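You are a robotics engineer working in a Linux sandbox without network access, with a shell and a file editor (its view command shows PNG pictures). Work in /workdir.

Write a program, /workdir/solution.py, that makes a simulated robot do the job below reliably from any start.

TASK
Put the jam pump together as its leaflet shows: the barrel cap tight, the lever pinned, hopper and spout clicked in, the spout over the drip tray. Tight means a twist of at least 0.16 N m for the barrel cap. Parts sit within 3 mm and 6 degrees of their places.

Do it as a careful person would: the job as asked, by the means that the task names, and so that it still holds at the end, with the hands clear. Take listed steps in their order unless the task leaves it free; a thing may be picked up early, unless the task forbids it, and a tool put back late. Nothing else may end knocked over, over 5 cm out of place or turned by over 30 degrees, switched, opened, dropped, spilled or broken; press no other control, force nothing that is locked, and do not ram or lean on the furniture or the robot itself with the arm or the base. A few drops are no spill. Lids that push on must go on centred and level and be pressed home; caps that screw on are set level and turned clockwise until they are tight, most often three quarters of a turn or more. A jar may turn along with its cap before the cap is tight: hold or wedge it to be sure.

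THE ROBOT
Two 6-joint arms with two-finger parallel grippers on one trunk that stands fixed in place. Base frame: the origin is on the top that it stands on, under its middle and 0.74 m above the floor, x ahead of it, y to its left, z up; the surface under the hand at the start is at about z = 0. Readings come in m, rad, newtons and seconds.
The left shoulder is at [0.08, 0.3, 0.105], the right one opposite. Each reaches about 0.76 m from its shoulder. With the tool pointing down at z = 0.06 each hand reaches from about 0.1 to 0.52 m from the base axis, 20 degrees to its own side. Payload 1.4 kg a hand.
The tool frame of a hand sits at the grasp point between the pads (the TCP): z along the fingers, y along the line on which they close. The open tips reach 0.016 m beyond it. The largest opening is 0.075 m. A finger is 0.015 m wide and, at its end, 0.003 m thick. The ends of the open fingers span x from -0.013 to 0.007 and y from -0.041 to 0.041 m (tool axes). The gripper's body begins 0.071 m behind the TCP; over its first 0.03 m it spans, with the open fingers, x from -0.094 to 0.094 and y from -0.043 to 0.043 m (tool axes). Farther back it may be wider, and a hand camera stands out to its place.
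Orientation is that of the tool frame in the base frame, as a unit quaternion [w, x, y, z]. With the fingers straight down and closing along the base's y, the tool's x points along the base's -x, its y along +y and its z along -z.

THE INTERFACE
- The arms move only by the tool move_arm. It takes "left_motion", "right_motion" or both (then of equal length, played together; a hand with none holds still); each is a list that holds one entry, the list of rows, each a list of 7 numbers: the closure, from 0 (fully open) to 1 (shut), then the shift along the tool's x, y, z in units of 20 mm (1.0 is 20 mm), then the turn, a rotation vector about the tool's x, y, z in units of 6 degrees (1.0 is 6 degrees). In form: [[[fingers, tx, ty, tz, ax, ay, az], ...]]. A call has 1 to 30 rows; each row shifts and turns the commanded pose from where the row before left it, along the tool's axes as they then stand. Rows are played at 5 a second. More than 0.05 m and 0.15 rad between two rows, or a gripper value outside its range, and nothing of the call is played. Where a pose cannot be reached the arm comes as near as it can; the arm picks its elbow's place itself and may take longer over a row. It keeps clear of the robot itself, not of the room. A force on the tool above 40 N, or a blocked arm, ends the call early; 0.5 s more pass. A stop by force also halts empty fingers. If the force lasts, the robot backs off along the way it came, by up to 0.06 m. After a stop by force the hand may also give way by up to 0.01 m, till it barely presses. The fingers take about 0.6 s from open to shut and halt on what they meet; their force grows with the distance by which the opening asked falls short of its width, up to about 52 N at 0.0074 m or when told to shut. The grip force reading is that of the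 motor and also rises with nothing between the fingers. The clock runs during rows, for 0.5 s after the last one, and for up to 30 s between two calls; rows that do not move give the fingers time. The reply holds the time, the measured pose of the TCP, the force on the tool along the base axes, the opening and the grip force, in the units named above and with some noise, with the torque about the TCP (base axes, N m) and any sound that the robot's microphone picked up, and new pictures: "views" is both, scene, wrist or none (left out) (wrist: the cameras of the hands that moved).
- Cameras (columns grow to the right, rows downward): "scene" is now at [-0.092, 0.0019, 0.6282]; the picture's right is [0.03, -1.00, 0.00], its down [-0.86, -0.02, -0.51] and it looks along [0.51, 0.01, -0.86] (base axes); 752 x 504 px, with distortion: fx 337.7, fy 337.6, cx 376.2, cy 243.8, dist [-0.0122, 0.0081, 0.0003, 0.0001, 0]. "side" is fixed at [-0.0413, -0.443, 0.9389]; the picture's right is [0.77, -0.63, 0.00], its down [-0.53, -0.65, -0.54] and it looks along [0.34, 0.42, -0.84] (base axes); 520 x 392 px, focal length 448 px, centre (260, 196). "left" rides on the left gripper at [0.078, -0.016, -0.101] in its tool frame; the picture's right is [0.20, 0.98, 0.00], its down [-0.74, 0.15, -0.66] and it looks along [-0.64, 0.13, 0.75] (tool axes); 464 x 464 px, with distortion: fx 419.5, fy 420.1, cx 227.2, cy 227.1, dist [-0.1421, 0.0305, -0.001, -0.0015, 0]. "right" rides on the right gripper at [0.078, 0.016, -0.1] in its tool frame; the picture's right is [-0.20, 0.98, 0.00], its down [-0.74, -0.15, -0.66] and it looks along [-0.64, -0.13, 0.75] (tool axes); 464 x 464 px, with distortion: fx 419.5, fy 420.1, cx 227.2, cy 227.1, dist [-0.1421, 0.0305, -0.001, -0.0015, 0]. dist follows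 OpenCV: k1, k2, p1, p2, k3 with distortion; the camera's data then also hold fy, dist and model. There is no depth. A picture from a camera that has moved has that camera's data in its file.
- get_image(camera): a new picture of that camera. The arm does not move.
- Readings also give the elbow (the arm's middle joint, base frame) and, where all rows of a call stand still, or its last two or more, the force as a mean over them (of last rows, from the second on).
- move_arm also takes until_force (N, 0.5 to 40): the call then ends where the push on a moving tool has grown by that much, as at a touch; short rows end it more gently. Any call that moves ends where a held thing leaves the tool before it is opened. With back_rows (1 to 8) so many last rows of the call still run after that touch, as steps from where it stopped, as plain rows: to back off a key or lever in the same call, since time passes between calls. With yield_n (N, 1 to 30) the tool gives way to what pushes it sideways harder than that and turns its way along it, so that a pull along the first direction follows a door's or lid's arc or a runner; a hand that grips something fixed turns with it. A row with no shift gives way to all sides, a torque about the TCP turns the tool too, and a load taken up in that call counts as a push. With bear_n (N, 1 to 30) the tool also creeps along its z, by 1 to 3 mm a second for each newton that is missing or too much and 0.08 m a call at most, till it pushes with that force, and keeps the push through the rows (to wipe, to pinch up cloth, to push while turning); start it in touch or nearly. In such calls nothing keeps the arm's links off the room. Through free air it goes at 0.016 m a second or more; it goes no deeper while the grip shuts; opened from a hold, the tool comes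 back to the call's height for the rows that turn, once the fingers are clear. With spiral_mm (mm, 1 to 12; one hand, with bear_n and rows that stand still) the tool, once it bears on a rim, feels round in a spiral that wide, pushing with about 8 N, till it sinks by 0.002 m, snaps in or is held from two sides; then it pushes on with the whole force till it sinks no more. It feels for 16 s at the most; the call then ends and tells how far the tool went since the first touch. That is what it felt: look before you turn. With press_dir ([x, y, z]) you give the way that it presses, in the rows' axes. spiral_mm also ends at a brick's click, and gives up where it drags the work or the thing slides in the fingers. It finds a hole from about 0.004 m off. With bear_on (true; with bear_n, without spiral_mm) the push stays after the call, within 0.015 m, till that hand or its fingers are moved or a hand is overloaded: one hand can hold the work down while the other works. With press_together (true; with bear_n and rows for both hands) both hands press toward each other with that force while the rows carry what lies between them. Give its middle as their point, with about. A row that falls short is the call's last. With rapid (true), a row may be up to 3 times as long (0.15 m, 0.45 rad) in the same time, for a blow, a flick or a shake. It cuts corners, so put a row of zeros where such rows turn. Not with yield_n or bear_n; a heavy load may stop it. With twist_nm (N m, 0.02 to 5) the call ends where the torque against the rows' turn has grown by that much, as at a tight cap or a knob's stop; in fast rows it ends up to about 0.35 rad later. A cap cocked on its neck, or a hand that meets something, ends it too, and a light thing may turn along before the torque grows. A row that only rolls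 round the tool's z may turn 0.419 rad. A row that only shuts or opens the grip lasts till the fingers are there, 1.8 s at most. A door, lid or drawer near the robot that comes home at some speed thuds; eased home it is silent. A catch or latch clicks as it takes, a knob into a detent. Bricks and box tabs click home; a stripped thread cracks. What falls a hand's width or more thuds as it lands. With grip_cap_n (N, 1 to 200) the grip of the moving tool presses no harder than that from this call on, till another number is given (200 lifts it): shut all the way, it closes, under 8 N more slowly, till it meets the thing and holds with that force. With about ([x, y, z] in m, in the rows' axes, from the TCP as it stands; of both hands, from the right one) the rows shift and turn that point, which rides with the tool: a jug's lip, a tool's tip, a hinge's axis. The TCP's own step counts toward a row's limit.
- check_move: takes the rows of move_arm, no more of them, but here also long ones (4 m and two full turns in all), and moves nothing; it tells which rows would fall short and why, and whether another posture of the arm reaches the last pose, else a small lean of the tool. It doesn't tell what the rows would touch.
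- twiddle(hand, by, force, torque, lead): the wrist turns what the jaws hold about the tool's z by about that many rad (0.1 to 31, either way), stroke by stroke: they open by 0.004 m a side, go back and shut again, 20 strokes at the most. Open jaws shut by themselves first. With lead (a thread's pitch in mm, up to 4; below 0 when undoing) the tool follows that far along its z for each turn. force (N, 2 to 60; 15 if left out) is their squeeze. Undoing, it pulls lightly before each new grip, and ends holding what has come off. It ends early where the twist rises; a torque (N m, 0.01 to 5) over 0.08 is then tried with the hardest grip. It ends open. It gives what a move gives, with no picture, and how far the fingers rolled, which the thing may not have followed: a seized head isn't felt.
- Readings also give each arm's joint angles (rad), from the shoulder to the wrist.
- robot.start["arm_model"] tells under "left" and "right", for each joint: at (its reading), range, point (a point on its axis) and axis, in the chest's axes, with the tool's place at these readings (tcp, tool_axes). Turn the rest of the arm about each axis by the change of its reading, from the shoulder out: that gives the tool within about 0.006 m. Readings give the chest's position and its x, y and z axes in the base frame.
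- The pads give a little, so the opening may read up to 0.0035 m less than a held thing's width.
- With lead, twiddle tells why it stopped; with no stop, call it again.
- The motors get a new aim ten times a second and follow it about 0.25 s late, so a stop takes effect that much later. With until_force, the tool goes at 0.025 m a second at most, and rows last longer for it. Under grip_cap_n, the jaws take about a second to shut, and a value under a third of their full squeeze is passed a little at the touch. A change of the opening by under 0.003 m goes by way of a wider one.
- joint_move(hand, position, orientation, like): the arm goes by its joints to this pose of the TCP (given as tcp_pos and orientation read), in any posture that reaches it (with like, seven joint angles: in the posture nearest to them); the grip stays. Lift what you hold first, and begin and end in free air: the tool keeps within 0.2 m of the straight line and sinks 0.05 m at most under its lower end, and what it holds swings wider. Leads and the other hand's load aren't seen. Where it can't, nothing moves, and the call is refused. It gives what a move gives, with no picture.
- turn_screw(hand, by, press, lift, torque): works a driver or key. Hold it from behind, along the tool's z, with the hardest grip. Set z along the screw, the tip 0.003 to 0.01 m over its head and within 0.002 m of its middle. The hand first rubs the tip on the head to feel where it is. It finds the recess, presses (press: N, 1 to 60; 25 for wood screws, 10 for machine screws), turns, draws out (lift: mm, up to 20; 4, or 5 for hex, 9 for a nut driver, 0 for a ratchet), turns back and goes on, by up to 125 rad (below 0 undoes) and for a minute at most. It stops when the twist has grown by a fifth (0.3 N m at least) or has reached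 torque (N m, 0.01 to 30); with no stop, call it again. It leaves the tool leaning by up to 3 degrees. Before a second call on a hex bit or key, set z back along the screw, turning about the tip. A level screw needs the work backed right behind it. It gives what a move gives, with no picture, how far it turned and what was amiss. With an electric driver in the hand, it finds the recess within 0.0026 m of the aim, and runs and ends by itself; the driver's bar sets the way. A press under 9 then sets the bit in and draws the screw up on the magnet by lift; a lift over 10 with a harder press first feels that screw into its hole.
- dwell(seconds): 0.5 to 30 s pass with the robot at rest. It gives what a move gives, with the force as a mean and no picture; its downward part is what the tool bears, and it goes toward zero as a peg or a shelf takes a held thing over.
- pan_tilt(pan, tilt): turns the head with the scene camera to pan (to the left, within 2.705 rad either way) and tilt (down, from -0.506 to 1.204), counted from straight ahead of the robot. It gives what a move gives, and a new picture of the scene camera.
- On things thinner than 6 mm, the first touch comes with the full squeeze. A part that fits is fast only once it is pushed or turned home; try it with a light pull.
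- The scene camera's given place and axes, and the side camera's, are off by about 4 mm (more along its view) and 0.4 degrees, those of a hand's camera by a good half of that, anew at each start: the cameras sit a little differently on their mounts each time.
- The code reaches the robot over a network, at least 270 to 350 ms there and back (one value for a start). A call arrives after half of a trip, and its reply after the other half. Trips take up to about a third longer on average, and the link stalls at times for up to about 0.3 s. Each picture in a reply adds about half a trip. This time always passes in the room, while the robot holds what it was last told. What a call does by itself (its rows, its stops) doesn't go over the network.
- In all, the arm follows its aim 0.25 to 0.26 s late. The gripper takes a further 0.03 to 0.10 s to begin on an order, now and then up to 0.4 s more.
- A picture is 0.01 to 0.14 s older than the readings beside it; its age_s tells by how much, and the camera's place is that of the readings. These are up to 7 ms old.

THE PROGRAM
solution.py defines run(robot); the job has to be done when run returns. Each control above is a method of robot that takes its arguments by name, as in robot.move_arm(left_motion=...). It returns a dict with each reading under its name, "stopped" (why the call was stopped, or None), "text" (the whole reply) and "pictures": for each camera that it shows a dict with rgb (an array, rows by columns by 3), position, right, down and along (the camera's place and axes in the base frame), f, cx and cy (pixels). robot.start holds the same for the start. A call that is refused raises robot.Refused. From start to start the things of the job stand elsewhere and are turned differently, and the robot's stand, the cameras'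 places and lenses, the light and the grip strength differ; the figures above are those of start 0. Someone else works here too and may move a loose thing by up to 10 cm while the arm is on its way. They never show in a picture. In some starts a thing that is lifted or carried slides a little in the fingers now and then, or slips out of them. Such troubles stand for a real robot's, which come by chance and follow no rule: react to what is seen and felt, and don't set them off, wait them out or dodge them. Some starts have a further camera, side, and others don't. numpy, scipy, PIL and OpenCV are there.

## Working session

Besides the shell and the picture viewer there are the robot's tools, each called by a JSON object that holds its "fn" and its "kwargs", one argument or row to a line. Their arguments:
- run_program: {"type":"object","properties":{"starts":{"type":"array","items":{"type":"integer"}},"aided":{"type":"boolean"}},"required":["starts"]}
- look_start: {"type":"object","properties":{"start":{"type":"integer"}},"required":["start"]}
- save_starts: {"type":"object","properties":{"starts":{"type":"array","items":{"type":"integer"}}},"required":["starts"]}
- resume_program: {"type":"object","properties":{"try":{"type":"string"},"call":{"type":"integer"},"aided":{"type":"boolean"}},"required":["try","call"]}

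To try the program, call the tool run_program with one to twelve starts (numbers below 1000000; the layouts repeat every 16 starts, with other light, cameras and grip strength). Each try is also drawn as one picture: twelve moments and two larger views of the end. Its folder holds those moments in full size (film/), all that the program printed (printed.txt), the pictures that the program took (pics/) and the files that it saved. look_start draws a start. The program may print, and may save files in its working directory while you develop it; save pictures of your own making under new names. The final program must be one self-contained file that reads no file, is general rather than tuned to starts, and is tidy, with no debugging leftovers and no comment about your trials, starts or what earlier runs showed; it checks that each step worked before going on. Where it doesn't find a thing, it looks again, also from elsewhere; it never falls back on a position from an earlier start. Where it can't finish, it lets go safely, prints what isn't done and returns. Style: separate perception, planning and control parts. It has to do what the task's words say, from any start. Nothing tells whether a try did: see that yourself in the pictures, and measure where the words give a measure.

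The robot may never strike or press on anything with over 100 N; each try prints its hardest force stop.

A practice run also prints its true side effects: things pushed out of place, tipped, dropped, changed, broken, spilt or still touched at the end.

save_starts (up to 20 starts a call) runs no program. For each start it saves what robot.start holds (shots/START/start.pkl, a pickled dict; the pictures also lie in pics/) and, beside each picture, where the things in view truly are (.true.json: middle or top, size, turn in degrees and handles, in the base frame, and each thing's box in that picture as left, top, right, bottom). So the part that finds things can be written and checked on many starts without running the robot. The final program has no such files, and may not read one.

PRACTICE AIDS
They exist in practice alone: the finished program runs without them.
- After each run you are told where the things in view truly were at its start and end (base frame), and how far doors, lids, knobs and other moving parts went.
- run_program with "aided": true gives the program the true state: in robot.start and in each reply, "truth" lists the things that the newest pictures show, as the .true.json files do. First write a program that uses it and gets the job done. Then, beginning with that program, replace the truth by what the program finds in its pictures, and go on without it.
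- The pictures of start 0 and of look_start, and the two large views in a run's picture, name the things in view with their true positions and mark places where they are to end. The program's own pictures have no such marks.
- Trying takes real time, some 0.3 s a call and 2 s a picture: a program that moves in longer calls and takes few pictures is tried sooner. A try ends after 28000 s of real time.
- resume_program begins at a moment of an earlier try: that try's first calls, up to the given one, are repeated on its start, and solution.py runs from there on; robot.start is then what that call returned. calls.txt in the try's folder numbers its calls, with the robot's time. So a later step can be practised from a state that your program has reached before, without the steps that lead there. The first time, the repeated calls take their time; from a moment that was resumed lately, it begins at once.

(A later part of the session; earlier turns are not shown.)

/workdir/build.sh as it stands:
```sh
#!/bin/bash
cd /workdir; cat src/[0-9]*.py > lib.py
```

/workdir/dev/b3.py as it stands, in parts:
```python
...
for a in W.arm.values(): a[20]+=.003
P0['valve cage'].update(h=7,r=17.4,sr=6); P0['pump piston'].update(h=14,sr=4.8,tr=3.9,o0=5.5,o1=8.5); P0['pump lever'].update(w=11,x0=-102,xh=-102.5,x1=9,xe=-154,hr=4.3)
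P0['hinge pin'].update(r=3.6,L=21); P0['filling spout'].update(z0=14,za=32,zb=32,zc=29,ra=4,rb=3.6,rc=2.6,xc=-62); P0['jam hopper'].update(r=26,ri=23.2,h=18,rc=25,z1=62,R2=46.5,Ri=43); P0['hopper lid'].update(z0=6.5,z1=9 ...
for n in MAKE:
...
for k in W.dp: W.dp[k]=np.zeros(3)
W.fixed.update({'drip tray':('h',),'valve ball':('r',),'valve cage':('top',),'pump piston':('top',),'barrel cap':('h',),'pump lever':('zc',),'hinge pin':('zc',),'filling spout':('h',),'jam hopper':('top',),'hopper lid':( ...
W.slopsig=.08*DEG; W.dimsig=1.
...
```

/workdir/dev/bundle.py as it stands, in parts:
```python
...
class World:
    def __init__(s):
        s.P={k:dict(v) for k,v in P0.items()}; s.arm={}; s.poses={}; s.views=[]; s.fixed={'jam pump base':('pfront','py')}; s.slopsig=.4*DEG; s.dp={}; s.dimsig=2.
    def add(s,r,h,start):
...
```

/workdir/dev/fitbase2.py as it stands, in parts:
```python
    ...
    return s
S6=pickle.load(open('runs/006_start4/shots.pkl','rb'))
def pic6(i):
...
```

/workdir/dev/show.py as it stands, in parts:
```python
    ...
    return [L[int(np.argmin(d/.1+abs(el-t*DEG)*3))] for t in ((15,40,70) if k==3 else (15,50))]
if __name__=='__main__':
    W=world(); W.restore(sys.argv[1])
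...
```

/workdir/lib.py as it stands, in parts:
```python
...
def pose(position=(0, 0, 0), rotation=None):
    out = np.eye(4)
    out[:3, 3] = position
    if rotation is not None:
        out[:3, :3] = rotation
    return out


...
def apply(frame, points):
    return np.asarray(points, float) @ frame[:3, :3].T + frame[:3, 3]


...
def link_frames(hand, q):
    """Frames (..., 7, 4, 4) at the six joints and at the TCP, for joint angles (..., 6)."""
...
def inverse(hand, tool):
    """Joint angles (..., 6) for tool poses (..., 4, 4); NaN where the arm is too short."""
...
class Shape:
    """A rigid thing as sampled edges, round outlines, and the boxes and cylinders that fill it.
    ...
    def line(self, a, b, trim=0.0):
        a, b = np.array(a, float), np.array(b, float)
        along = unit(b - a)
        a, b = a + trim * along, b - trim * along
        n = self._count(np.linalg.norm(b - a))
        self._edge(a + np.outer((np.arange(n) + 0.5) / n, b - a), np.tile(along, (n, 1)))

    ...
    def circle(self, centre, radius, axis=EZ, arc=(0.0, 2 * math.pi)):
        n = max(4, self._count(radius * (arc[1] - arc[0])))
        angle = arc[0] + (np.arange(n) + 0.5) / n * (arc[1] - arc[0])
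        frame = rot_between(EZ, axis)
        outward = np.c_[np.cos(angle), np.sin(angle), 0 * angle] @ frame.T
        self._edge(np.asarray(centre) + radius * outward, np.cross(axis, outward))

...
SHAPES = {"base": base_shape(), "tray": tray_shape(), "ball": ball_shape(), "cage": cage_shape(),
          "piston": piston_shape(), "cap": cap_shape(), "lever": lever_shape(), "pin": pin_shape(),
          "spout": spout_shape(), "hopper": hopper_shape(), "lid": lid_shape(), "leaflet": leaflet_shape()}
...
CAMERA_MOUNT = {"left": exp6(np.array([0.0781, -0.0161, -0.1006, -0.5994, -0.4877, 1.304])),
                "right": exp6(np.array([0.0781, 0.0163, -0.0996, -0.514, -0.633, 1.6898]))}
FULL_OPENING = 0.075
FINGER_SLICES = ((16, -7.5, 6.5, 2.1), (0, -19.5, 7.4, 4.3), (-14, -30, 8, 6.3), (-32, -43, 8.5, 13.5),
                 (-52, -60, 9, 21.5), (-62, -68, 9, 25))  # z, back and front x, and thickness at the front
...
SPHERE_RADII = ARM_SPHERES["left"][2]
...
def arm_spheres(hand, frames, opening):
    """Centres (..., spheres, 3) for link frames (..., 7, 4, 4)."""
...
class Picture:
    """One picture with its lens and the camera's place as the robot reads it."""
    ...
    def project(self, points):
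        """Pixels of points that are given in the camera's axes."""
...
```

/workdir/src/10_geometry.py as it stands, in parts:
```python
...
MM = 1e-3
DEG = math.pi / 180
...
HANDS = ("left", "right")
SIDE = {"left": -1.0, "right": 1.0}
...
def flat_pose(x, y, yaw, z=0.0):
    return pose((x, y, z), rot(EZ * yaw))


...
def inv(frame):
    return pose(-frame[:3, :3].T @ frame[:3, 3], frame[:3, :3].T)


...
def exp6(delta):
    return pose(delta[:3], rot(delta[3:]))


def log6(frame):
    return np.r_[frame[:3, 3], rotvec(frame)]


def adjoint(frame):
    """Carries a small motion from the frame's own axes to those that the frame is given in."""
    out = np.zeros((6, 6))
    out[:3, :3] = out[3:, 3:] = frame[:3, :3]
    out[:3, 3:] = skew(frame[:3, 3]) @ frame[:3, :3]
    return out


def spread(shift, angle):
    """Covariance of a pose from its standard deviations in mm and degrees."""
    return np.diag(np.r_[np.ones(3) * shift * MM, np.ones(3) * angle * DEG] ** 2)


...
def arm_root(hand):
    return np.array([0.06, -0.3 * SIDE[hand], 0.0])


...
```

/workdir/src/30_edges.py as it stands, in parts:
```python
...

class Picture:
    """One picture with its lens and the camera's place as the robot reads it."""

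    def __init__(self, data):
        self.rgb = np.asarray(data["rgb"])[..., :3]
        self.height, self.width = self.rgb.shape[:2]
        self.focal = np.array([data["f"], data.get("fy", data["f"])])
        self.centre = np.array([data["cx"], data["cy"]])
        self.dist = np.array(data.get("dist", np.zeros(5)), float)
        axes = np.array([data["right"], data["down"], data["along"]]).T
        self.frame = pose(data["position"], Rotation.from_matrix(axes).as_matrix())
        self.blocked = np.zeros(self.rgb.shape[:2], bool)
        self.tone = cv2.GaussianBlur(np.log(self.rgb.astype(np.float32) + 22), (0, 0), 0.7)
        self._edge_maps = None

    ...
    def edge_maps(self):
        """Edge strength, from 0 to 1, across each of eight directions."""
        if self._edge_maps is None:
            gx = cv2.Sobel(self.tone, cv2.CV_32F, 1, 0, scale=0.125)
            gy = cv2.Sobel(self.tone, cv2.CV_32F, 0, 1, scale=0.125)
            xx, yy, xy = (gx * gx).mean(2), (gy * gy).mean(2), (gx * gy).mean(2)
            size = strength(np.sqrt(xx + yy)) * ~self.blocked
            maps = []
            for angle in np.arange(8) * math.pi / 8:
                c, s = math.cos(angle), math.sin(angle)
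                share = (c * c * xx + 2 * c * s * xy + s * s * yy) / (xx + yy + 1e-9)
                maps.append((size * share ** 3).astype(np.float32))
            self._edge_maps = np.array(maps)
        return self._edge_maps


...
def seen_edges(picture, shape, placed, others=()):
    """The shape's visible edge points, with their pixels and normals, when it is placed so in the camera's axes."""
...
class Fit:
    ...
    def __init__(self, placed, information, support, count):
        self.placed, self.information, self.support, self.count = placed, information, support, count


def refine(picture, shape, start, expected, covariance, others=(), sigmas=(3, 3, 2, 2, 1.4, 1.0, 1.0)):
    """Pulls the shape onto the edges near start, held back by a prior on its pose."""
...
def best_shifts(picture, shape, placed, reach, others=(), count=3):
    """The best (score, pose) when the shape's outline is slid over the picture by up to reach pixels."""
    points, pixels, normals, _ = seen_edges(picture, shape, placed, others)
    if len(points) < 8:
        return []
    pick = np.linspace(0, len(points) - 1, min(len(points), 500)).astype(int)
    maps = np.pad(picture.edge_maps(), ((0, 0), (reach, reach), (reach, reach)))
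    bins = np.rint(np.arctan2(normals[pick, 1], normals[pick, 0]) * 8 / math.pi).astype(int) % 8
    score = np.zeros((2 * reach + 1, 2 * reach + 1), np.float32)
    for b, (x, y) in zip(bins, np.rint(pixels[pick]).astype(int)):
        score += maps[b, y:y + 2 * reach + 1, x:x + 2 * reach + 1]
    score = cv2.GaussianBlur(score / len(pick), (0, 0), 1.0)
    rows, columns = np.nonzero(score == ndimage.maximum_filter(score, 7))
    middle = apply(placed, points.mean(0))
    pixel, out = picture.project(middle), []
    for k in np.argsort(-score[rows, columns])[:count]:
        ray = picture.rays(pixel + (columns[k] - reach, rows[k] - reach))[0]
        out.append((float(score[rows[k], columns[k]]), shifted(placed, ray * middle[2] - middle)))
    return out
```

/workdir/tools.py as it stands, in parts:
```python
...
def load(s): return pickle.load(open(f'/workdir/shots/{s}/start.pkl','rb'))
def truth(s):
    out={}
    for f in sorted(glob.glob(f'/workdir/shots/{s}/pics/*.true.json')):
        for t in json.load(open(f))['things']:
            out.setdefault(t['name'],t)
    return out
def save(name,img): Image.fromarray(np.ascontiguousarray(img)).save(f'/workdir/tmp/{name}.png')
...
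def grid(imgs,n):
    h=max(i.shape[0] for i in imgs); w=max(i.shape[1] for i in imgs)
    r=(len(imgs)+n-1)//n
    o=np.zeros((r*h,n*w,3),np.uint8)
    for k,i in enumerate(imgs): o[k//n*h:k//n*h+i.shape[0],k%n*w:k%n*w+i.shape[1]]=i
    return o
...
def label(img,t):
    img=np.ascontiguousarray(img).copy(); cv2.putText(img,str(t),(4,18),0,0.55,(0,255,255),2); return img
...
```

```bash
cd /workdir && cat > tmp/v.py <<'EOF'
import sys; sys.path.insert(0,'/workdir')
from dev.models import *
L=pickle.load(open('runs/009_start2/log.pkl','rb')); h='right'; ax=[(2,1),(1,1),(1,1),(1,1),(0,1),(2,1)]
X=[];Y=[]
for tag,c,r in L:
    q=qof(r,h); F=link_frames(h,q); f=np.array(r['right_contact_force']); m=np.array(r['right_ft_torque'])
    tau=[F[j][:3,ax[j][0]]@(m+np.cross(F[6][:3,3]-F[j][:3,3],f)) for j in range(6)]
    X.append(tau); Y.append(q-inverse(h,pose(*c)))
    if tag!='go': print(tag,(c[0][2]*1e3).round(),(r['right_tcp_pos']-c[0])*1e3,f,np.array(tau),Y[-1]/DEG,r['stopped'] or '')
X=np.array(X);Y=np.array(Y)
print([round(float(1/np.polyfit(X[:,j],Y[:,j],1)[0]),1) for j in range(6)])
EOF
python3 tmp/v.py | awk 'NR%3==1 || /^\[/'
```

```text
0 21.0 [ 0.4 -0.8  1.3] [0.4 1.1 0.5] [ 0.34 -0.12 -0.07  0.01 -0.2   0.08] [-0.   -0.17 -0.16  0.08  0.14  0.07] 
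0 9.0 [ 0.4 -0.2 11.2] [-5.5  3.3 12.8] [ 0.03 -3.08 -1.86  0.06 -0.07 -0.01] [-0.   -1.86 -1.16  2.5   0.14  0.01] 
0 5.0 [-0.2  1.5 14.9] [-10.5   6.8  16.6] [ 0.13 -3.73 -1.07  0.86 -0.19  0.09] [ 0.19 -3.12 -0.95  3.05  0.1   0.48] 
1 21.0 [ 0.1 -1.2  1.6] [-0.1  0.9  0.6] [ 0.21 -0.13  0.    0.1  -0.05  0.02] [-0.26 -0.47  0.25 -0.34 -0.18 -0.32] 
1 9.0 [ 0.8 -0.2  2.9] [ 1.4 -0.6  2.7] [ 0.06 -0.91 -1.11 -0.33  0.2  -0.04] [ 0.03 -0.38 -0.27  0.37  0.05  0.08] 
1 -3.0 [ 0.2 -1.  13.9] [-0.7  3.2  8.8] [ 0.71 -2.3  -1.3   0.43  0.32 -0.09] [ 0.43 -1.43 -1.3   2.58  1.14 -0.2 ] 
1 -15.0 [-0.1 -0.5 24.7] [-0.5  7.  14.5] [ 1.76 -3.75 -2.16  0.69  0.34 -0.14] [ 1.12 -2.89 -1.87  4.61  2.46 -0.32] 
1 -15.0 [-2.9 -0.3 24.2] [-1.1  7.2 14. ] [ 1.72 -3.54 -1.79  0.86  0.35 -0.14] [ 1.31 -2.7  -1.49  4.81  2.89 -1.  ] 
2 17.0 [18.3 25.  44.2] [0.9 0.5 1.4] [ 0.26 -0.41 -0.31  0.06 -0.24  0.05] [ 5.77 -6.1  -2.56  4.08  0.17 -0.03] stopped in row 4 (right hand): the arm was blocked (forearm on something outside); the commanded pose is now the measured one
2 5.0 [16.1 27.4 40. ] [ 0.2  0.7 -0.2] [ 0.25  0.11  0.14  0.08 -0.1  -0.01] [ 5.66 -5.64 -1.59  4.14 -0.34 -0.03] stopped in row 5 (right hand): the arm was blocked (forearm on something outside); the commanded pose is now the measured one
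2 -7.0 [16.3 22.2 34.2] [0.  7.4 3.3] [ 2.1  -0.43  1.03  1.44 -1.06  0.04] [ 5.2  -5.56 -0.72  2.5   0.17 -0.09] 
2 -15.0 [13.7 24.9 39.8] [0.6 0.5 0.1] [ 0.19  0.   -0.02  0.02 -0.17  0.05] [ 5.33 -5.25 -1.91  5.1   0.11 -0.4 ] stopped in row 5 (right hand): the arm was blocked (forearm on something outside); the commanded pose is now the measured one
2 -15.0 [15.1 25.7 33.9] [ 3.7  0.4 15.4] [ 0.64 -4.56 -2.81  1.06 -1.22  0.1 ] [ 5.5  -4.33 -1.71  4.55 -0.1   0.08] 
[90.4, -704.6, 183.9, 47.6, 57.5, 23.2]
```

```bash
cd /workdir && cat > tmp/v.py <<'EOF'
import sys; sys.path.insert(0,'/workdir')
from dev.models import *
L=pickle.load(open('runs/009_start2/log.pkl','rb')); h='right'
for tag,c,r in L:
    if r['stopped']:
        S=arm_spheres(h,link_frames(h,qof(r,h)),0); k=(S[:,1]-SPHERE_RADII).argmin(); print(k,S[k]*1000,(S[k,1]-SPHERE_RADII[k])*1000)
ims=[]
for s in (0,2,5,8,9,11,13,15):
    r=load(s); pic=Picture(r['pictures']['scene']); t=truth(s); 
    X,Y=np.meshgrid(np.arange(.85,-.25,-.0035),np.arange(.8,-1.15,-.0035),indexing='ij')
    loc=apply(inv(pic.frame),np.stack([X,Y,0*X],-1)); im=cv2.remap(gam(pic.rgb),pic.project(loc).astype(np.float32),None,cv2.INTER_LINEAR)
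    for y in np.arange(-1,.8,.2): cv2.line(im,(int((.8-y)/.0035),0),(int((.8-y)/.0035),400),(0,255,0) if abs(y)>.01 else (255,0,0),1)
    for x in np.arange(-.2,.8,.2): cv2.line(im,(0,int((.85-x)/.0035)),(600,int((.85-x)/.0035)),(0,255,0) if abs(x)>.01 else (255,0,0),1)
    ims.append(label(im,s)); print(s,t.get('leaflet',{}).get('centre'),r['head pan, tilt'] if 'head pan, tilt' in r else [k for k in r if 'head' in k],pic.focal,pic.rgb.shape)
save('a',grid(ims,3))
EOF
python3 tmp/v.py
```

```text
65 [ 426.01 -569.67  198.16] -604.6740764874331
65 [ 424.66 -569.81  191.18] -604.806598125032
65 [ 424.04 -570.48  184.85] -605.4784465479019
65 [ 423.45 -570.04  180.39] -605.0435182701784
65 [ 423.61 -570.16  170.97] -605.1590776727205
65 [ 423.03 -570.85  164.31] -605.8528924585681
65 [ 423.85 -570.34  156.32] -605.3371126928993
65 [ 422.98 -570.82  151.83] -605.8177547331613
65 [ 423.7  -570.23  146.44] -605.2288875607421
65 [ 423.14 -570.94  141.94] -605.9395030817901
65 [ 422.71 -570.61  138.  ] -605.6139926730461
65 [ 413.59 -570.48  145.88] -605.4815650829112
0 [0.629, 0.02, 0.133] [0.028, 1.037] [337.7 337.6] (504, 752, 3)
2 [0.629, 0.02, 0.133] [0.33, 1.058] [352.3 352.1] (504, 752, 3)
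5 [0.622, -0.095, 0.133] [-0.169, 0.916] [332.2 332.1] (504, 752, 3)
8 [0.58, -0.216, 0.133] [-0.213, 0.852] [300.3 300.2] (504, 752, 3)
9 [0.606, 0.08, 0.133] [0.054, 0.969] [380.1 379.9] (504, 752, 3)
11 [0.612, -0.182, 0.133] [-0.281, 1.026] [363.8 363.7] (504, 752, 3)
13 None [0.653, 1.147] [391.6 391.5] (504, 752, 3)
15 None [-0.548, 0.887] [345.1 345. ] (504, 752, 3)
```

View /workdir/tmp/a.png

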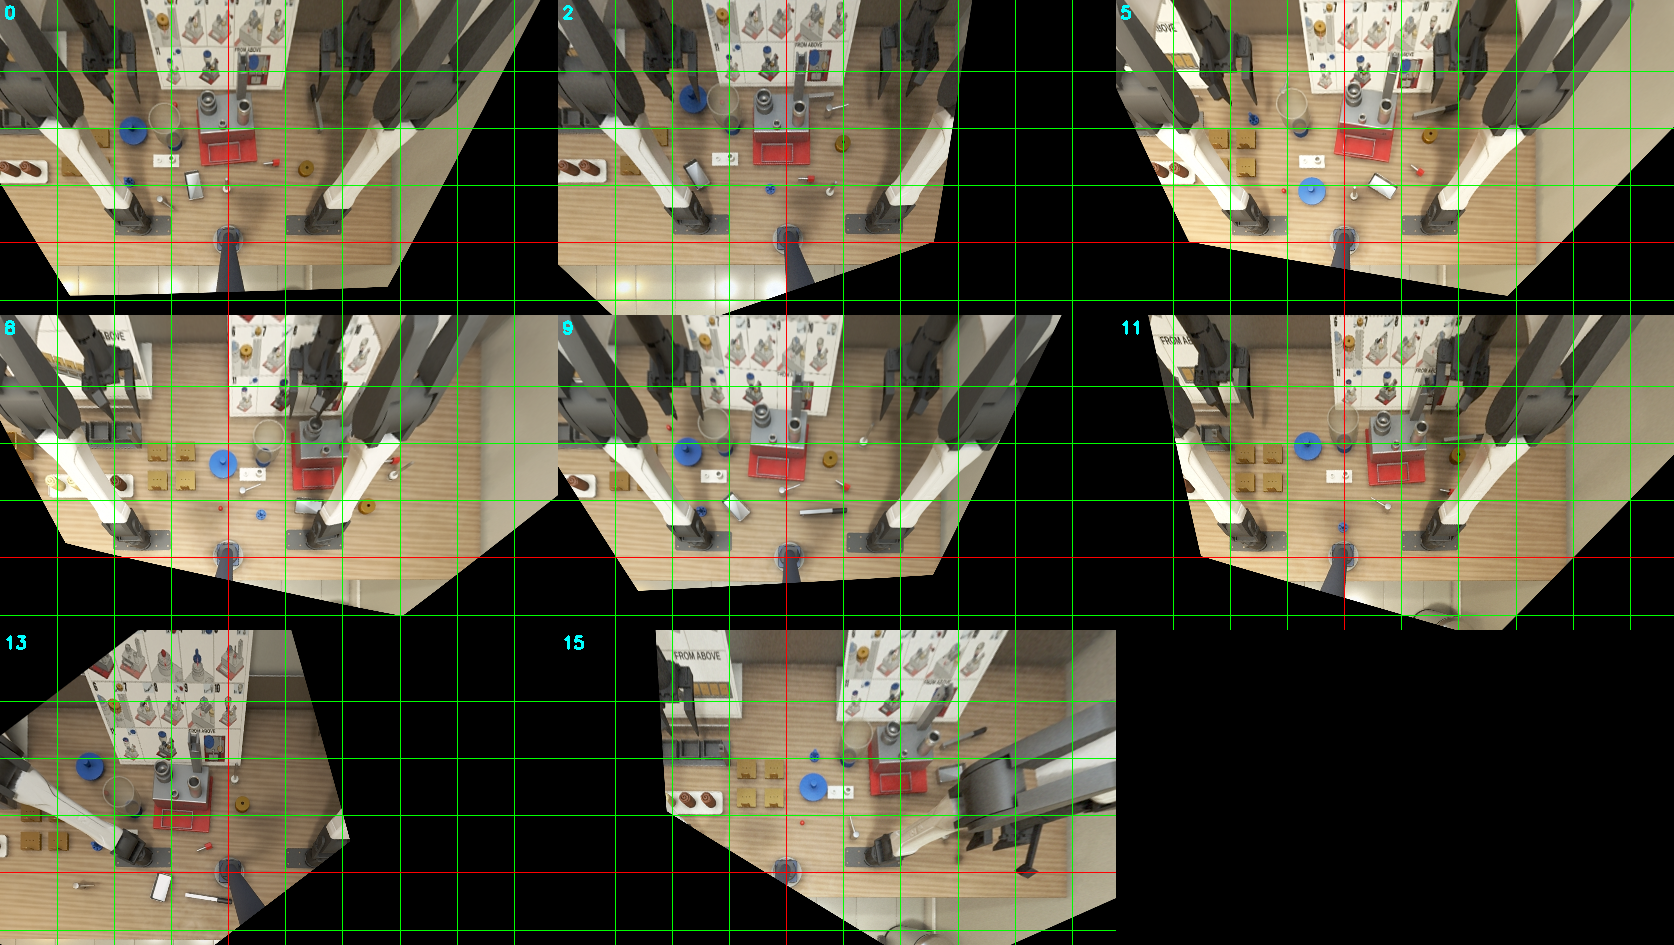

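```bash
cd /workdir
cat >> src/10_geometry.py <<'EOF'

STIFFNESS = np.array([80.0, 80.0, 80.0, 10.0, 10.0, 10.0])
LINK_MASSES = ((1, (0, 0, 0.13), 1.5), (2, (-0.05, 0, 0.13), 1.0), (3, (-0.03, 0, 0.04), 0.45),
               (4, (0, 0, 0.01), 0.37), (5, (0, 0, 0.07), 0.7))


def joint_axes(hand, frames):
    s = SIDE[hand]
    return np.stack([sign * frames[..., k, :3, axis]
                     for k, (axis, sign) in enumerate(((2, s), (1, 1), (1, 1), (1, 1), (0, s), (2, s)))], -2)


def arm_jacobian(hand, frames, point):
    """Velocity of a point that rides with the tool, and the tool's rate of turn, for each joint."""
    axes = joint_axes(hand, frames)
    return np.r_[np.cross(axes, point - frames[:6, :3, 3]).T, axes.T]


def gravity_torques(hand, frames):
    axes, torques = joint_axes(hand, frames), np.zeros(frames.shape[:-3] + (6,))
    for link, centre, mass in LINK_MASSES:
        where = frames[..., link, :3, :3] @ np.array(centre) + frames[..., link, :3, 3]
        lever, axis = where[..., None, :] - frames[..., :link + 1, :3, 3], axes[..., :link + 1, :]
        torques[..., :link + 1] += 9.81 * mass * (axis[..., 1] * lever[..., 0] - axis[..., 0] * lever[..., 1])
    return torques


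EOF
python3 - <<'EOF'
s=open('/workdir/src/30_edges.py').read()
s+='''def start_poses(picture, shape, expected, covariance, others):
    """Poses that cover the ways in which the outline may be deformed, and how far it may be shifted in pixels."""
    points, pixels, _, _ = seen_edges(picture, shape, expected, others)
    if len(points) < 8:
        return [], 0
    root = np.linalg.cholesky(covariance)
    moved = np.array([picture.project(apply(expected @ exp6(column), points)) - pixels for column in root.T])
    slide = moved.mean(1)
    ways, sizes, _ = np.linalg.svd((moved - slide[:, None]).reshape(6, -1) / math.sqrt(len(points)), full_matrices=False)
    counts = np.minimum(np.floor(sizes[:3] / 1.1), (3, 2, 1))
    grid = itertools.product(*(np.arange(-n, n + 1) * 2.6 / (n + 0.5) for n in counts))
    reach = min(110, int(3.2 * np.linalg.norm(slide, 2)) + 5)
    return [expected @ exp6(root @ ways[:, :3] @ np.array(g)) for g in grid], reach


def locate(picture, shape, expected, covariance, others=()):
    """The best fit of a shape whose pose in the camera's axes is roughly known; None if it is out of view."""
    starts, reach = start_poses(picture, shape, expected, covariance, others)
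    if not starts:
        return None
    found = sorted((hit for start in starts for hit in best_shifts(picture, shape, start, reach, others)),
                   key=lambda hit: -hit[0])
    prior = np.linalg.inv(covariance)
    fits = [refine(picture, shape, start, expected, covariance, others)
            for start in [expected] + [placed for _, placed in found[:3]]]
    most = max(fit.count for fit in fits) + 1
    for fit in fits:
        offset = log6(inv(expected) @ fit.placed)
        fit.surprise = math.sqrt(offset @ prior @ offset)
    return max(fits, key=lambda fit: fit.support * (fit.count / most) ** 0.3 - 0.004 * fit.surprise ** 2)


'''
s=s.replace("        self.placed, self.information, self.support, self.count = placed, information, support, count\n","        self.placed, self.information, self.support, self.count = placed, information, support, count\n        self.surprise = 0.0\n")
s=s.replace("""    maps = np.pad(picture.edge_maps(), ((0, 0), (reach, reach), (reach, reach)))
""","""    maps = picture.edge_maps()
""").replace("for b, (x, y) in zip(bins, np.rint(pixels[pick]).astype(int)):","for b, (x, y) in zip(bins, np.rint(pixels[pick]).astype(int) + MAP_BORDER - reach):")
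s=s.replace("self._edge_maps = np.array(maps)","self._edge_maps = np.pad(maps, ((0, 0), (MAP_BORDER, MAP_BORDER), (MAP_BORDER, MAP_BORDER)))").replace("min(110, int","min(MAP_BORDER, int")
s=s.replace("class Picture:","MAP_BORDER = 110\n\n\nclass Picture:").replace("across each of eight directions.","across each of eight directions, with an empty border.").replace("min(len(points), 500)","min(len(points), 300)")
open('/workdir/src/30_edges.py','w').write(s)
EOF
cat > src/32_belief.py <<'EOF'
# ======================================================================================
# Perception, part 2: a Kalman filter over the arms' errors, the cameras' mounts and the things' poses
# ======================================================================================

OFFSET, SLOP, FLEX, ROOT = slice(0, 6), slice(6, 12), slice(12, 18), slice(18, 24)
SLOP_SPREAD = np.array([0.13, 0.07, 0.09, 0.1, 0.1, 0.12]) * DEG


def on_table(shift, angle):
    """Covariance of a thing that stands on the table, from mm and degrees."""
    return spread(np.array([shift, shift, 0.15]), np.array([0.05, 0.05, angle]))


class ArmModel:
    """Where an arm truly is for given joint readings."""

    def __init__(self, hand, errors):
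        self.hand, self.offsets, self.flex = hand, errors[OFFSET] + errors[SLOP], errors[FLEX]
        foot = pose(arm_root(hand))
        self.root = foot @ exp6(errors[ROOT]) @ inv(foot)

    def torques(self, q):
        return gravity_torques(self.hand, link_frames(self.hand, q))

    def frames(self, q, load=0.0):
        return self.root @ link_frames(self.hand, q + self.offsets + self.flex * (self.torques(q) + load))

    def tool(self, q, load=0.0):
        return self.frames(q, load)[..., 6, :, :]

    def joints(self, tool, load=0.0):
        """The readings that put the tool at these true poses; NaN where there are none."""
        q = inverse(self.hand, inv(self.root) @ tool) - self.offsets
        return q - self.flex * (self.torques(q) + load)


def arm_prior(hand):
    """Mean and covariance of an arm's errors; in a usual posture they nearly cancel at the fingertips."""
    mean = np.zeros(24)
    mean[FLEX] = np.array([0, 0.035, 0.08, 0.4, 0.7, 0]) * DEG
    root = np.diag(np.r_[np.array([0.8, 0.8, 1.3, 3.2, 1.8, 2.6]) * DEG, SLOP_SPREAD,
                         np.array([0.01, 0.025, 0.06, 0.15, 0.3, 0.01]) * DEG,
                         np.array([5, 5, 4]) * MM, np.array([0.5, 0.6, 0.02]) * DEG])
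    frames = link_frames(hand, np.array([0.3, 0.45, 1.45, 1.2, 0, 0]))
    root[18:21, OFFSET] = -arm_jacobian(hand, frames, frames[6, :3, 3])[:3] @ root[OFFSET, OFFSET]
    return mean, root @ root.T


class Belief:
    """Each thing hangs on a parent: the room (None), a hand or another thing."""

    def __init__(self):
        self.mean, self.covariance = np.zeros(0), np.zeros((0, 0))
        self.slots, self.parents, self.nominal = {}, {}, {}
        self.joints = {}
        for hand in HANDS:
            self._reset(hand, *arm_prior(hand))
            self.put(hand + " camera", hand, CAMERA_MOUNT[hand], spread(np.array([1.8, 1.8, 2.5]), 0.25))
        self.put("head", None, pose(), spread(0.01, 0.001))
        self.put("scene camera", "head", pose(), spread(np.array([3.5, 3.5, 5]), 0.4))

    def _reset(self, name, mean, covariance):
        if name not in self.slots:
            self.slots[name] = slice(len(self.mean), len(self.mean) + len(mean))
            self.mean, self.covariance = np.r_[self.mean, mean], np.pad(self.covariance, (0, len(mean)))
        slot = self.slots[name]
        self.covariance[slot], self.covariance[:, slot] = 0, 0
        self.mean[slot], self.covariance[slot, slot] = mean, covariance

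    def put(self, name, parent, frame, covariance):
        self._reset(name, np.zeros(6), covariance)
        self.parents[name], self.nominal[name] = parent, frame

    def forget(self, name):
        self.parents.pop(name, None)

    def loosen(self, name, covariance):
        self.covariance[self.slots[name], self.slots[name]] += covariance

    def things(self):
        return [name for name in SHAPES if name in self.parents]

    def arm(self, hand):
        return ArmModel(hand, self.mean[self.slots[hand]].copy())

    def read(self, hand, q):
        """Takes new joint readings; the joints' play is drawn anew as far as they have moved."""
        moved = np.abs(q - self.joints.get(hand, q)).max()
        self.joints[hand] = q
        if moved > 0.2 * DEG:
            kept = 0.9 * math.exp(-moved / 0.5)
            index = np.arange(len(self.mean))[self.slots[hand]][SLOP]
            self.mean[index] *= kept
            self.covariance[index] *= kept
            self.covariance[:, index] *= kept
            self.covariance[index, index] += (1 - kept ** 2) * SLOP_SPREAD ** 2

    def local(self, name):
        return self.nominal[name] @ exp6(self.mean[self.slots[name]])

    def where(self, name):
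        if name is None:
            return pose()
        if name in HANDS:
            return self.arm(name).tool(self.joints[name])
        return self.where(self.parents[name]) @ self.local(name)

    def _linearise(self, name, joints):
        """A pose in the room, and its small motion in the room's axes for a change of the state."""
        if name is None:
            return pose(), np.zeros((6, len(self.mean)))
        if name in HANDS:
            model, jacobian = self.arm(name), np.zeros((6, len(self.mean)))
            frames = model.frames(joints[name])
            twists = arm_jacobian(name, frames, np.zeros(3))
            jacobian[:, self.slots[name]] = np.c_[twists, twists, twists * model.torques(joints[name]),
                                                  adjoint(pose(arm_root(name)))]
            return frames[6], jacobian
        parent, jacobian = self._linearise(self.parents[name], joints)
        frame = parent @ self.local(name)
        jacobian[:, self.slots[name]] += adjoint(frame)
        return frame, jacobian

    def relative(self, viewer, name, joints=None):
        """A thing's pose as seen from a viewer, and its small motion in its own axes for a change of the state."""
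        joints = {**self.joints, **(joints or {})}
        (eye, eye_jacobian), (frame, jacobian) = self._linearise(viewer, joints), self._linearise(name, joints)
        return inv(eye) @ frame, adjoint(inv(frame)) @ (jacobian - eye_jacobian)

    def expect(self, viewer, name, joints=None):
        placed, jacobian = self.relative(viewer, name, joints)
        return placed, jacobian @ self.covariance @ jacobian.T

    def update(self, camera, name, fit, floor):
        """Takes in a fit that was made with this belief, widened by floor, as its prior."""
        before = self.mean.copy()
        for _ in range(3):
            placed, jacobian = self.relative(camera, name)
            cross = self.covariance @ jacobian.T
            expected = jacobian @ cross + floor
            surprise = log6(inv(placed) @ fit.placed) + jacobian @ (self.mean - before)
            self.mean = before + cross @ np.linalg.solve(expected, surprise)
        shrink = cross @ np.linalg.solve(fit.information @ expected + np.eye(6), fit.information) @ cross.T
        self.covariance -= (shrink + shrink.T) / 2


EOF
cat > src/34_tracking.py <<'EOF'
# ======================================================================================
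# Perception, part 3: following known things in new pictures
# ======================================================================================

LEAST_SUPPORT = 0.56


def finger_shape(hand):
    """The sharp edges of the open fingers, as the hand's own camera sees them."""
    s = Shape(1.5)
    for sign in (-1, 1):
        inner = sign * FULL_OPENING / 2 / MM
        tip, knee = (6.35, inner + 2.07 * sign, 16), (8.06, inner + 6.24 * sign, -13.95)
        s.line(tip, knee, trim=2)
        s.line(knee, (9, inner + 20.95 * sign, -51.55), trim=4)
        s.line(tip, (6.35, inner, 16), trim=0.3)
        s.line((6.35, inner, 16), (-7.56, inner, 16), trim=1.5)
        s.line((-7.56, inner, 16), (-42, inner + 0.6 * sign, -30.7), trim=3)
    return s


def gripper_mask(picture, mount, opening, margin=4):
    """The pixels of a wrist picture that the fingers and their rail cover."""
    pieces = [np.array([(x, y, z) for x, z in ((12, -61), (12, -75), (-3, -61)) for y in np.linspace(-70, 70, 15)])]
    for sign in (-1, 1):
        slices = [np.array([(x, sign * (opening / 2 / MM + y), z)
                            for x, y in ((back, 0), (front, 0), (front, thick), (back, 0.3 * thick))])
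                  for z, back, front, thick in FINGER_SLICES]
        pieces += [np.r_[a, b] for a, b in zip(slices, slices[1:])]
    mask = np.zeros(picture.rgb.shape[:2], np.uint8)
    for piece in pieces:
        corners = np.rint(picture.project(apply(inv(mount), piece * MM))).astype(np.int32)
        cv2.fillConvexPoly(mask, cv2.convexHull(corners), 1)
    return cv2.dilate(mask, cv2.getStructuringElement(cv2.MORPH_ELLIPSE, (2 * margin + 1, 2 * margin + 1))) > 0


def arm_mask(picture, camera, centres):
    """The pixels that an arm's spheres cover."""
    mask = np.zeros(picture.rgb.shape[:2], np.uint8)
    local = apply(inv(camera), centres)
    for centre, pixel, radius in zip(local, picture.project(local), SPHERE_RADII):
        if centre[2] > 0.05 and np.abs(centre[:2]).max() < 1.5 * centre[2]:
            size = (radius + 4 * MM) * picture.focal[0] * np.linalg.norm(centre) / centre[2] ** 2
            cv2.circle(mask, tuple(int(v) for v in pixel), int(size) + 1, 1, -1)
    return mask > 0


def fit_floor(placed):
    """What a fit may be off by, however many edges agree: mostly along the line of sight."""
    sight = np.r_[inv(placed)[:3, 3], 0, 0, 0] * 0.003
    return spread(0.2, 0.12) + np.outer(sight, sight)


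class Tracker:
    """Fits shapes to pictures where the belief expects them, and hands good fits back to it."""

    def __init__(self, belief):
        self.belief = belief

    def occluders(self, camera, name, placed):
        """The things that may stand between the camera and the named one."""
        back, out = inv(self.belief.where(camera)), []
        middle, radius = self._ball(name, placed)
        for other in self.belief.things():
            other_placed = back @ self.belief.where(other)
            other_middle, other_radius = self._ball(other, other_placed)
            share = np.clip(other_middle @ middle / (middle @ middle), 0, 1)
            if other != name and np.linalg.norm(other_middle - share * middle) < other_radius + share * radius:
                out.append((SHAPES[other], other_placed, -MM if self.belief.parents[name] == other else MM))
        return out

    @staticmethod
    def _ball(name, placed):
        low, high = SHAPES[name].bounds
        return apply(placed, (low + high) / 2), np.linalg.norm(high - low) / 2

    def fit(self, picture, name):
        expected, covariance = self.belief.expect(picture.camera, name)
        return locate(picture, SHAPES[name], expected, covariance + fit_floor(expected),
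                      self.occluders(picture.camera, name, expected))

    def follow(self, picture, name, least_points=25, least_support=LEAST_SUPPORT):
        """Returns the fit if the picture shows the thing about where it is believed to be."""
        fit = self.fit(picture, name)
        if fit is None or fit.count < least_points or fit.support < least_support or fit.surprise > 5.5:
            return None
        self.belief.update(picture.camera, name, fit, fit_floor(fit.placed))
        return fit

    def follow_fingers(self, picture, hand):
        """Finds how the camera sits on its mount from a picture of the fully open fingers."""
        picture.blocked = np.zeros_like(picture.blocked)
        expected, covariance = self.belief.expect(picture.camera, hand)
        floor = spread(0.3, 0.3)
        fit = locate(picture, finger_shape(hand), expected, covariance + floor)
        if fit and fit.support > LEAST_SUPPORT and fit.surprise < 4.5:
            self.belief.update(picture.camera, hand, fit, floor)


EOF
sed -i 's/def finger_shape(hand):/def finger_shape():/; s/finger_shape(hand)/finger_shape()/' src/34_tracking.py
sed -i 's/    def __init__(self, data):/    def __init__(self, data, camera=None):\n        self.camera = camera/' src/30_edges.py
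./build.sh; cat > dev/t_ekf.py <<'EOF'
import sys,time; sys.path.insert(0,'/workdir')
from dev.models import *
NAME={'jam pump base':'base','drip tray':'tray','valve ball':'ball','valve cage':'cage','pump piston':'piston','barrel cap':'cap','pump lever':'lever','hinge pin':'pin','filling spout':'spout','jam hopper':'hopper','hopper lid':'lid'}
if __name__=='__main__':
  S=pickle.load(open('runs/006_start4/shots.pkl','rb')); b=Belief(); tr=Tracker(b); r=load(4)
  b.put('base',None,flat_pose(.363,.017,.01),on_table(4,1))
  for h in HANDS:
    b.read(h,qof(r,h)); tr.follow_fingers(Picture(r['pictures'][h],h+' camera'),h); print(h,log6(b.local(h+' camera')@inv(CAMERA_MOUNT[h]))*1000,(b.local(h+' camera')-CAMERA_MOUNT[h])[:3,3]*1000)
  rng=np.random.default_rng(0)
  for h,off in (('left',0),('right',30)):
    for i in rng.permutation(30)[:14]+off:
        r=S[i][2]; b.read(h,qof(r,h)); p=Picture(r['pictures'][h],h+' camera'); p.blocked=gripper_mask(p,b.local(h+' camera'),r[h+'_width'])
        e,c=b.expect(p.camera,'base'); t=time.time(); f=tr.follow(p,'base'); d=log6(inv(e)@f.placed) if f else np.zeros(6)
        print(i,f and (round(f.support,2),f.count,round(f.surprise,1)),'%.1fs'%(time.time()-t),d[:3]*1000,d[3:]/DEG,np.sqrt(np.diag(c))[:3]*1000)
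    m=b.mean[b.slots[h]]; print(m[OFFSET]/DEG,m[ROOT]*1000,log6(b.where('base'))*1000)
EOF
python3 dev/t_ekf.py
```

```text
left [-1.39 -0.34  2.12  2.98  0.3   0.26] [-1.41 -0.02  2.05]
right [-0.84 -2.18  0.43 -2.51 -1.38  1.37] [-0.73 -2.32  0.49]
2 (np.float64(0.83), 1025, 1.0) 1.1s [-9.79 -3.83 -2.48] [-1.14  1.24 -0.94] [11.07 17.38 11.86]
11 (np.float64(0.79), 1348, 2.2) 0.3s [-2.26  1.86 -3.36] [0.65 0.62 0.4 ] [2.52 3.04 4.85]
26 (np.float64(0.79), 969, 1.5) 0.3s [ 0.07 -0.04  1.45] [ 0.02 -0.36 -0.39] [2.46 1.9  1.89]
21 (np.float64(0.85), 904, 1.6) 0.1s [-0.54 -1.65  1.22] [-0.11 -0.17 -0.29] [1.49 1.25 1.27]
10 (np.float64(0.78), 919, 1.4) 0.3s [-1.25 -1.81  0.71] [-0.29 -0.05 -0.22] [1.14 2.57 1.62]
4 (np.float64(0.84), 1017, 2.3) 0.2s [-1.69  0.97 -1.43] [ 0.17  0.1  -0.05] [0.93 1.31 1.3 ]
28 (np.float64(0.76), 1140, 0.8) 0.2s [-0.24 -0.09 -0.1 ] [ 0.02 -0.04  0.12] [1.57 1.05 1.39]
16 (np.float64(0.79), 886, 1.2) 0.2s [ 0.48 -0.36  0.96] [-0.22 -0.17 -0.04] [1.04 1.29 1.03]
23 (np.float64(0.82), 886, 0.9) 0.2s [ 0.34 -0.13  1.13] [-0.13 -0.11  0.09] [1.03 1.14 1.29]
6 (np.float64(0.78), 965, 0.7) 0.2s [ 0.43 -0.18  0.02] [-0.04 -0.   -0.04] [1.02 1.24 0.97]
18 (np.float64(0.85), 1015, 1.1) 0.2s [ 0.36  0.94 -0.83] [0.04 0.05 0.12] [1.23 1.   0.94]
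25 (np.float64(0.84), 953, 1.0) 0.2s [0.09 0.47 0.24] [-0.04  0.11  0.07] [0.97 0.97 1.18]
3 (np.float64(0.85), 769, 1.2) 0.1s [ 0.59  0.77 -0.77] [-0.    0.02  0.12] [1.06 1.17 0.91]
29 (np.float64(0.75), 866, 1.6) 0.2s [ 0.25 -0.92  1.04] [ 0.04 -0.26 -0.1 ] [1.31 0.85 1.03]
[-0.21 -0.09  0.43  0.64  1.17  0.61] [  4.95  -5.7   -1.14  -2.65 -10.19   0.  ] [361.79  17.15   0.     0.05   0.1    8.05]
37 (np.float64(0.85), 707, 2.2) 1.2s [ 12.83 -25.88 -11.47] [-3.08  0.78 -2.07] [14.94 16.26 11.03]
41 (np.float64(0.75), 1178, 0.9) 0.3s [ 0.26 -1.17 -2.76] [-0.33  0.22 -0.31] [2.45 2.22 4.09]
51 (np.float64(0.9), 835, 1.2) 0.1s [-1.86 -1.73 -1.17] [-0.19  0.3  -0.23] [2.58 2.62 1.78]
40 (np.float64(0.81), 575, 1.4) 0.2s [1.18 1.16 0.68] [ 0.16 -0.07  0.03] [1.21 1.55 1.86]
55 (np.float64(0.82), 691, 1.5) 0.1s [-2.45  0.88  0.6 ] [0.06 0.25 0.24] [1.8  1.4  1.61]
38 (np.float64(0.85), 941, 1.5) 0.2s [ 1.02 -1.28 -1.03] [-0.09  0.   -0.12] [1.11 1.31 1.12]
34 (np.float64(0.83), 673, 1.4) 0.1s [-0.2   1.86 -0.49] [ 0.13 -0.01  0.05] [1.41 1.47 1.12]
44 (np.float64(0.84), 697, 0.8) 0.1s [-0.18 -0.28 -0.21] [ 0.09  0.02 -0.1 ] [1.2  1.34 1.19]
42 (np.float64(0.78), 973, 2.1) 0.2s [-1.89  0.97 -1.13] [-0.09 -0.12  0.18] [1.31 1.15 1.16]
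39 (np.float64(0.85), 1249, 1.0) 0.2s [-0.97  0.21  0.01] [-0.11  0.02  0.07] [1.01 1.33 1.2 ]
48 (np.float64(0.84), 825, 1.0) 0.2s [ 1.02 -0.71  0.22] [ 0.1  -0.07 -0.1 ] [1.06 1.38 1.01]
58 (np.float64(0.82), 650, 0.9) 0.1s [-0.79  0.22 -0.1 ] [-0.11  0.08  0.14] [1.16 1.17 1.46]
53 (np.float64(0.88), 978, 1.3) 0.2s [ 1.03 -1.32 -0.43] [-0.05  0.06 -0.17] [1.31 1.07 1.17]
32 (np.float64(0.84), 1098, 1.5) 0.2s [-0.36 -0.45  0.95] [ 0.18  0.27 -0.11] [1.75 0.98 1.29]
[ 0.09 -0.07 -0.81 -4.49  0.04 -3.2 ] [-19.49  -3.01   1.82   6.66   2.13   0.  ] [360.39  16.51  -0.     0.03   0.04   3.56]
```

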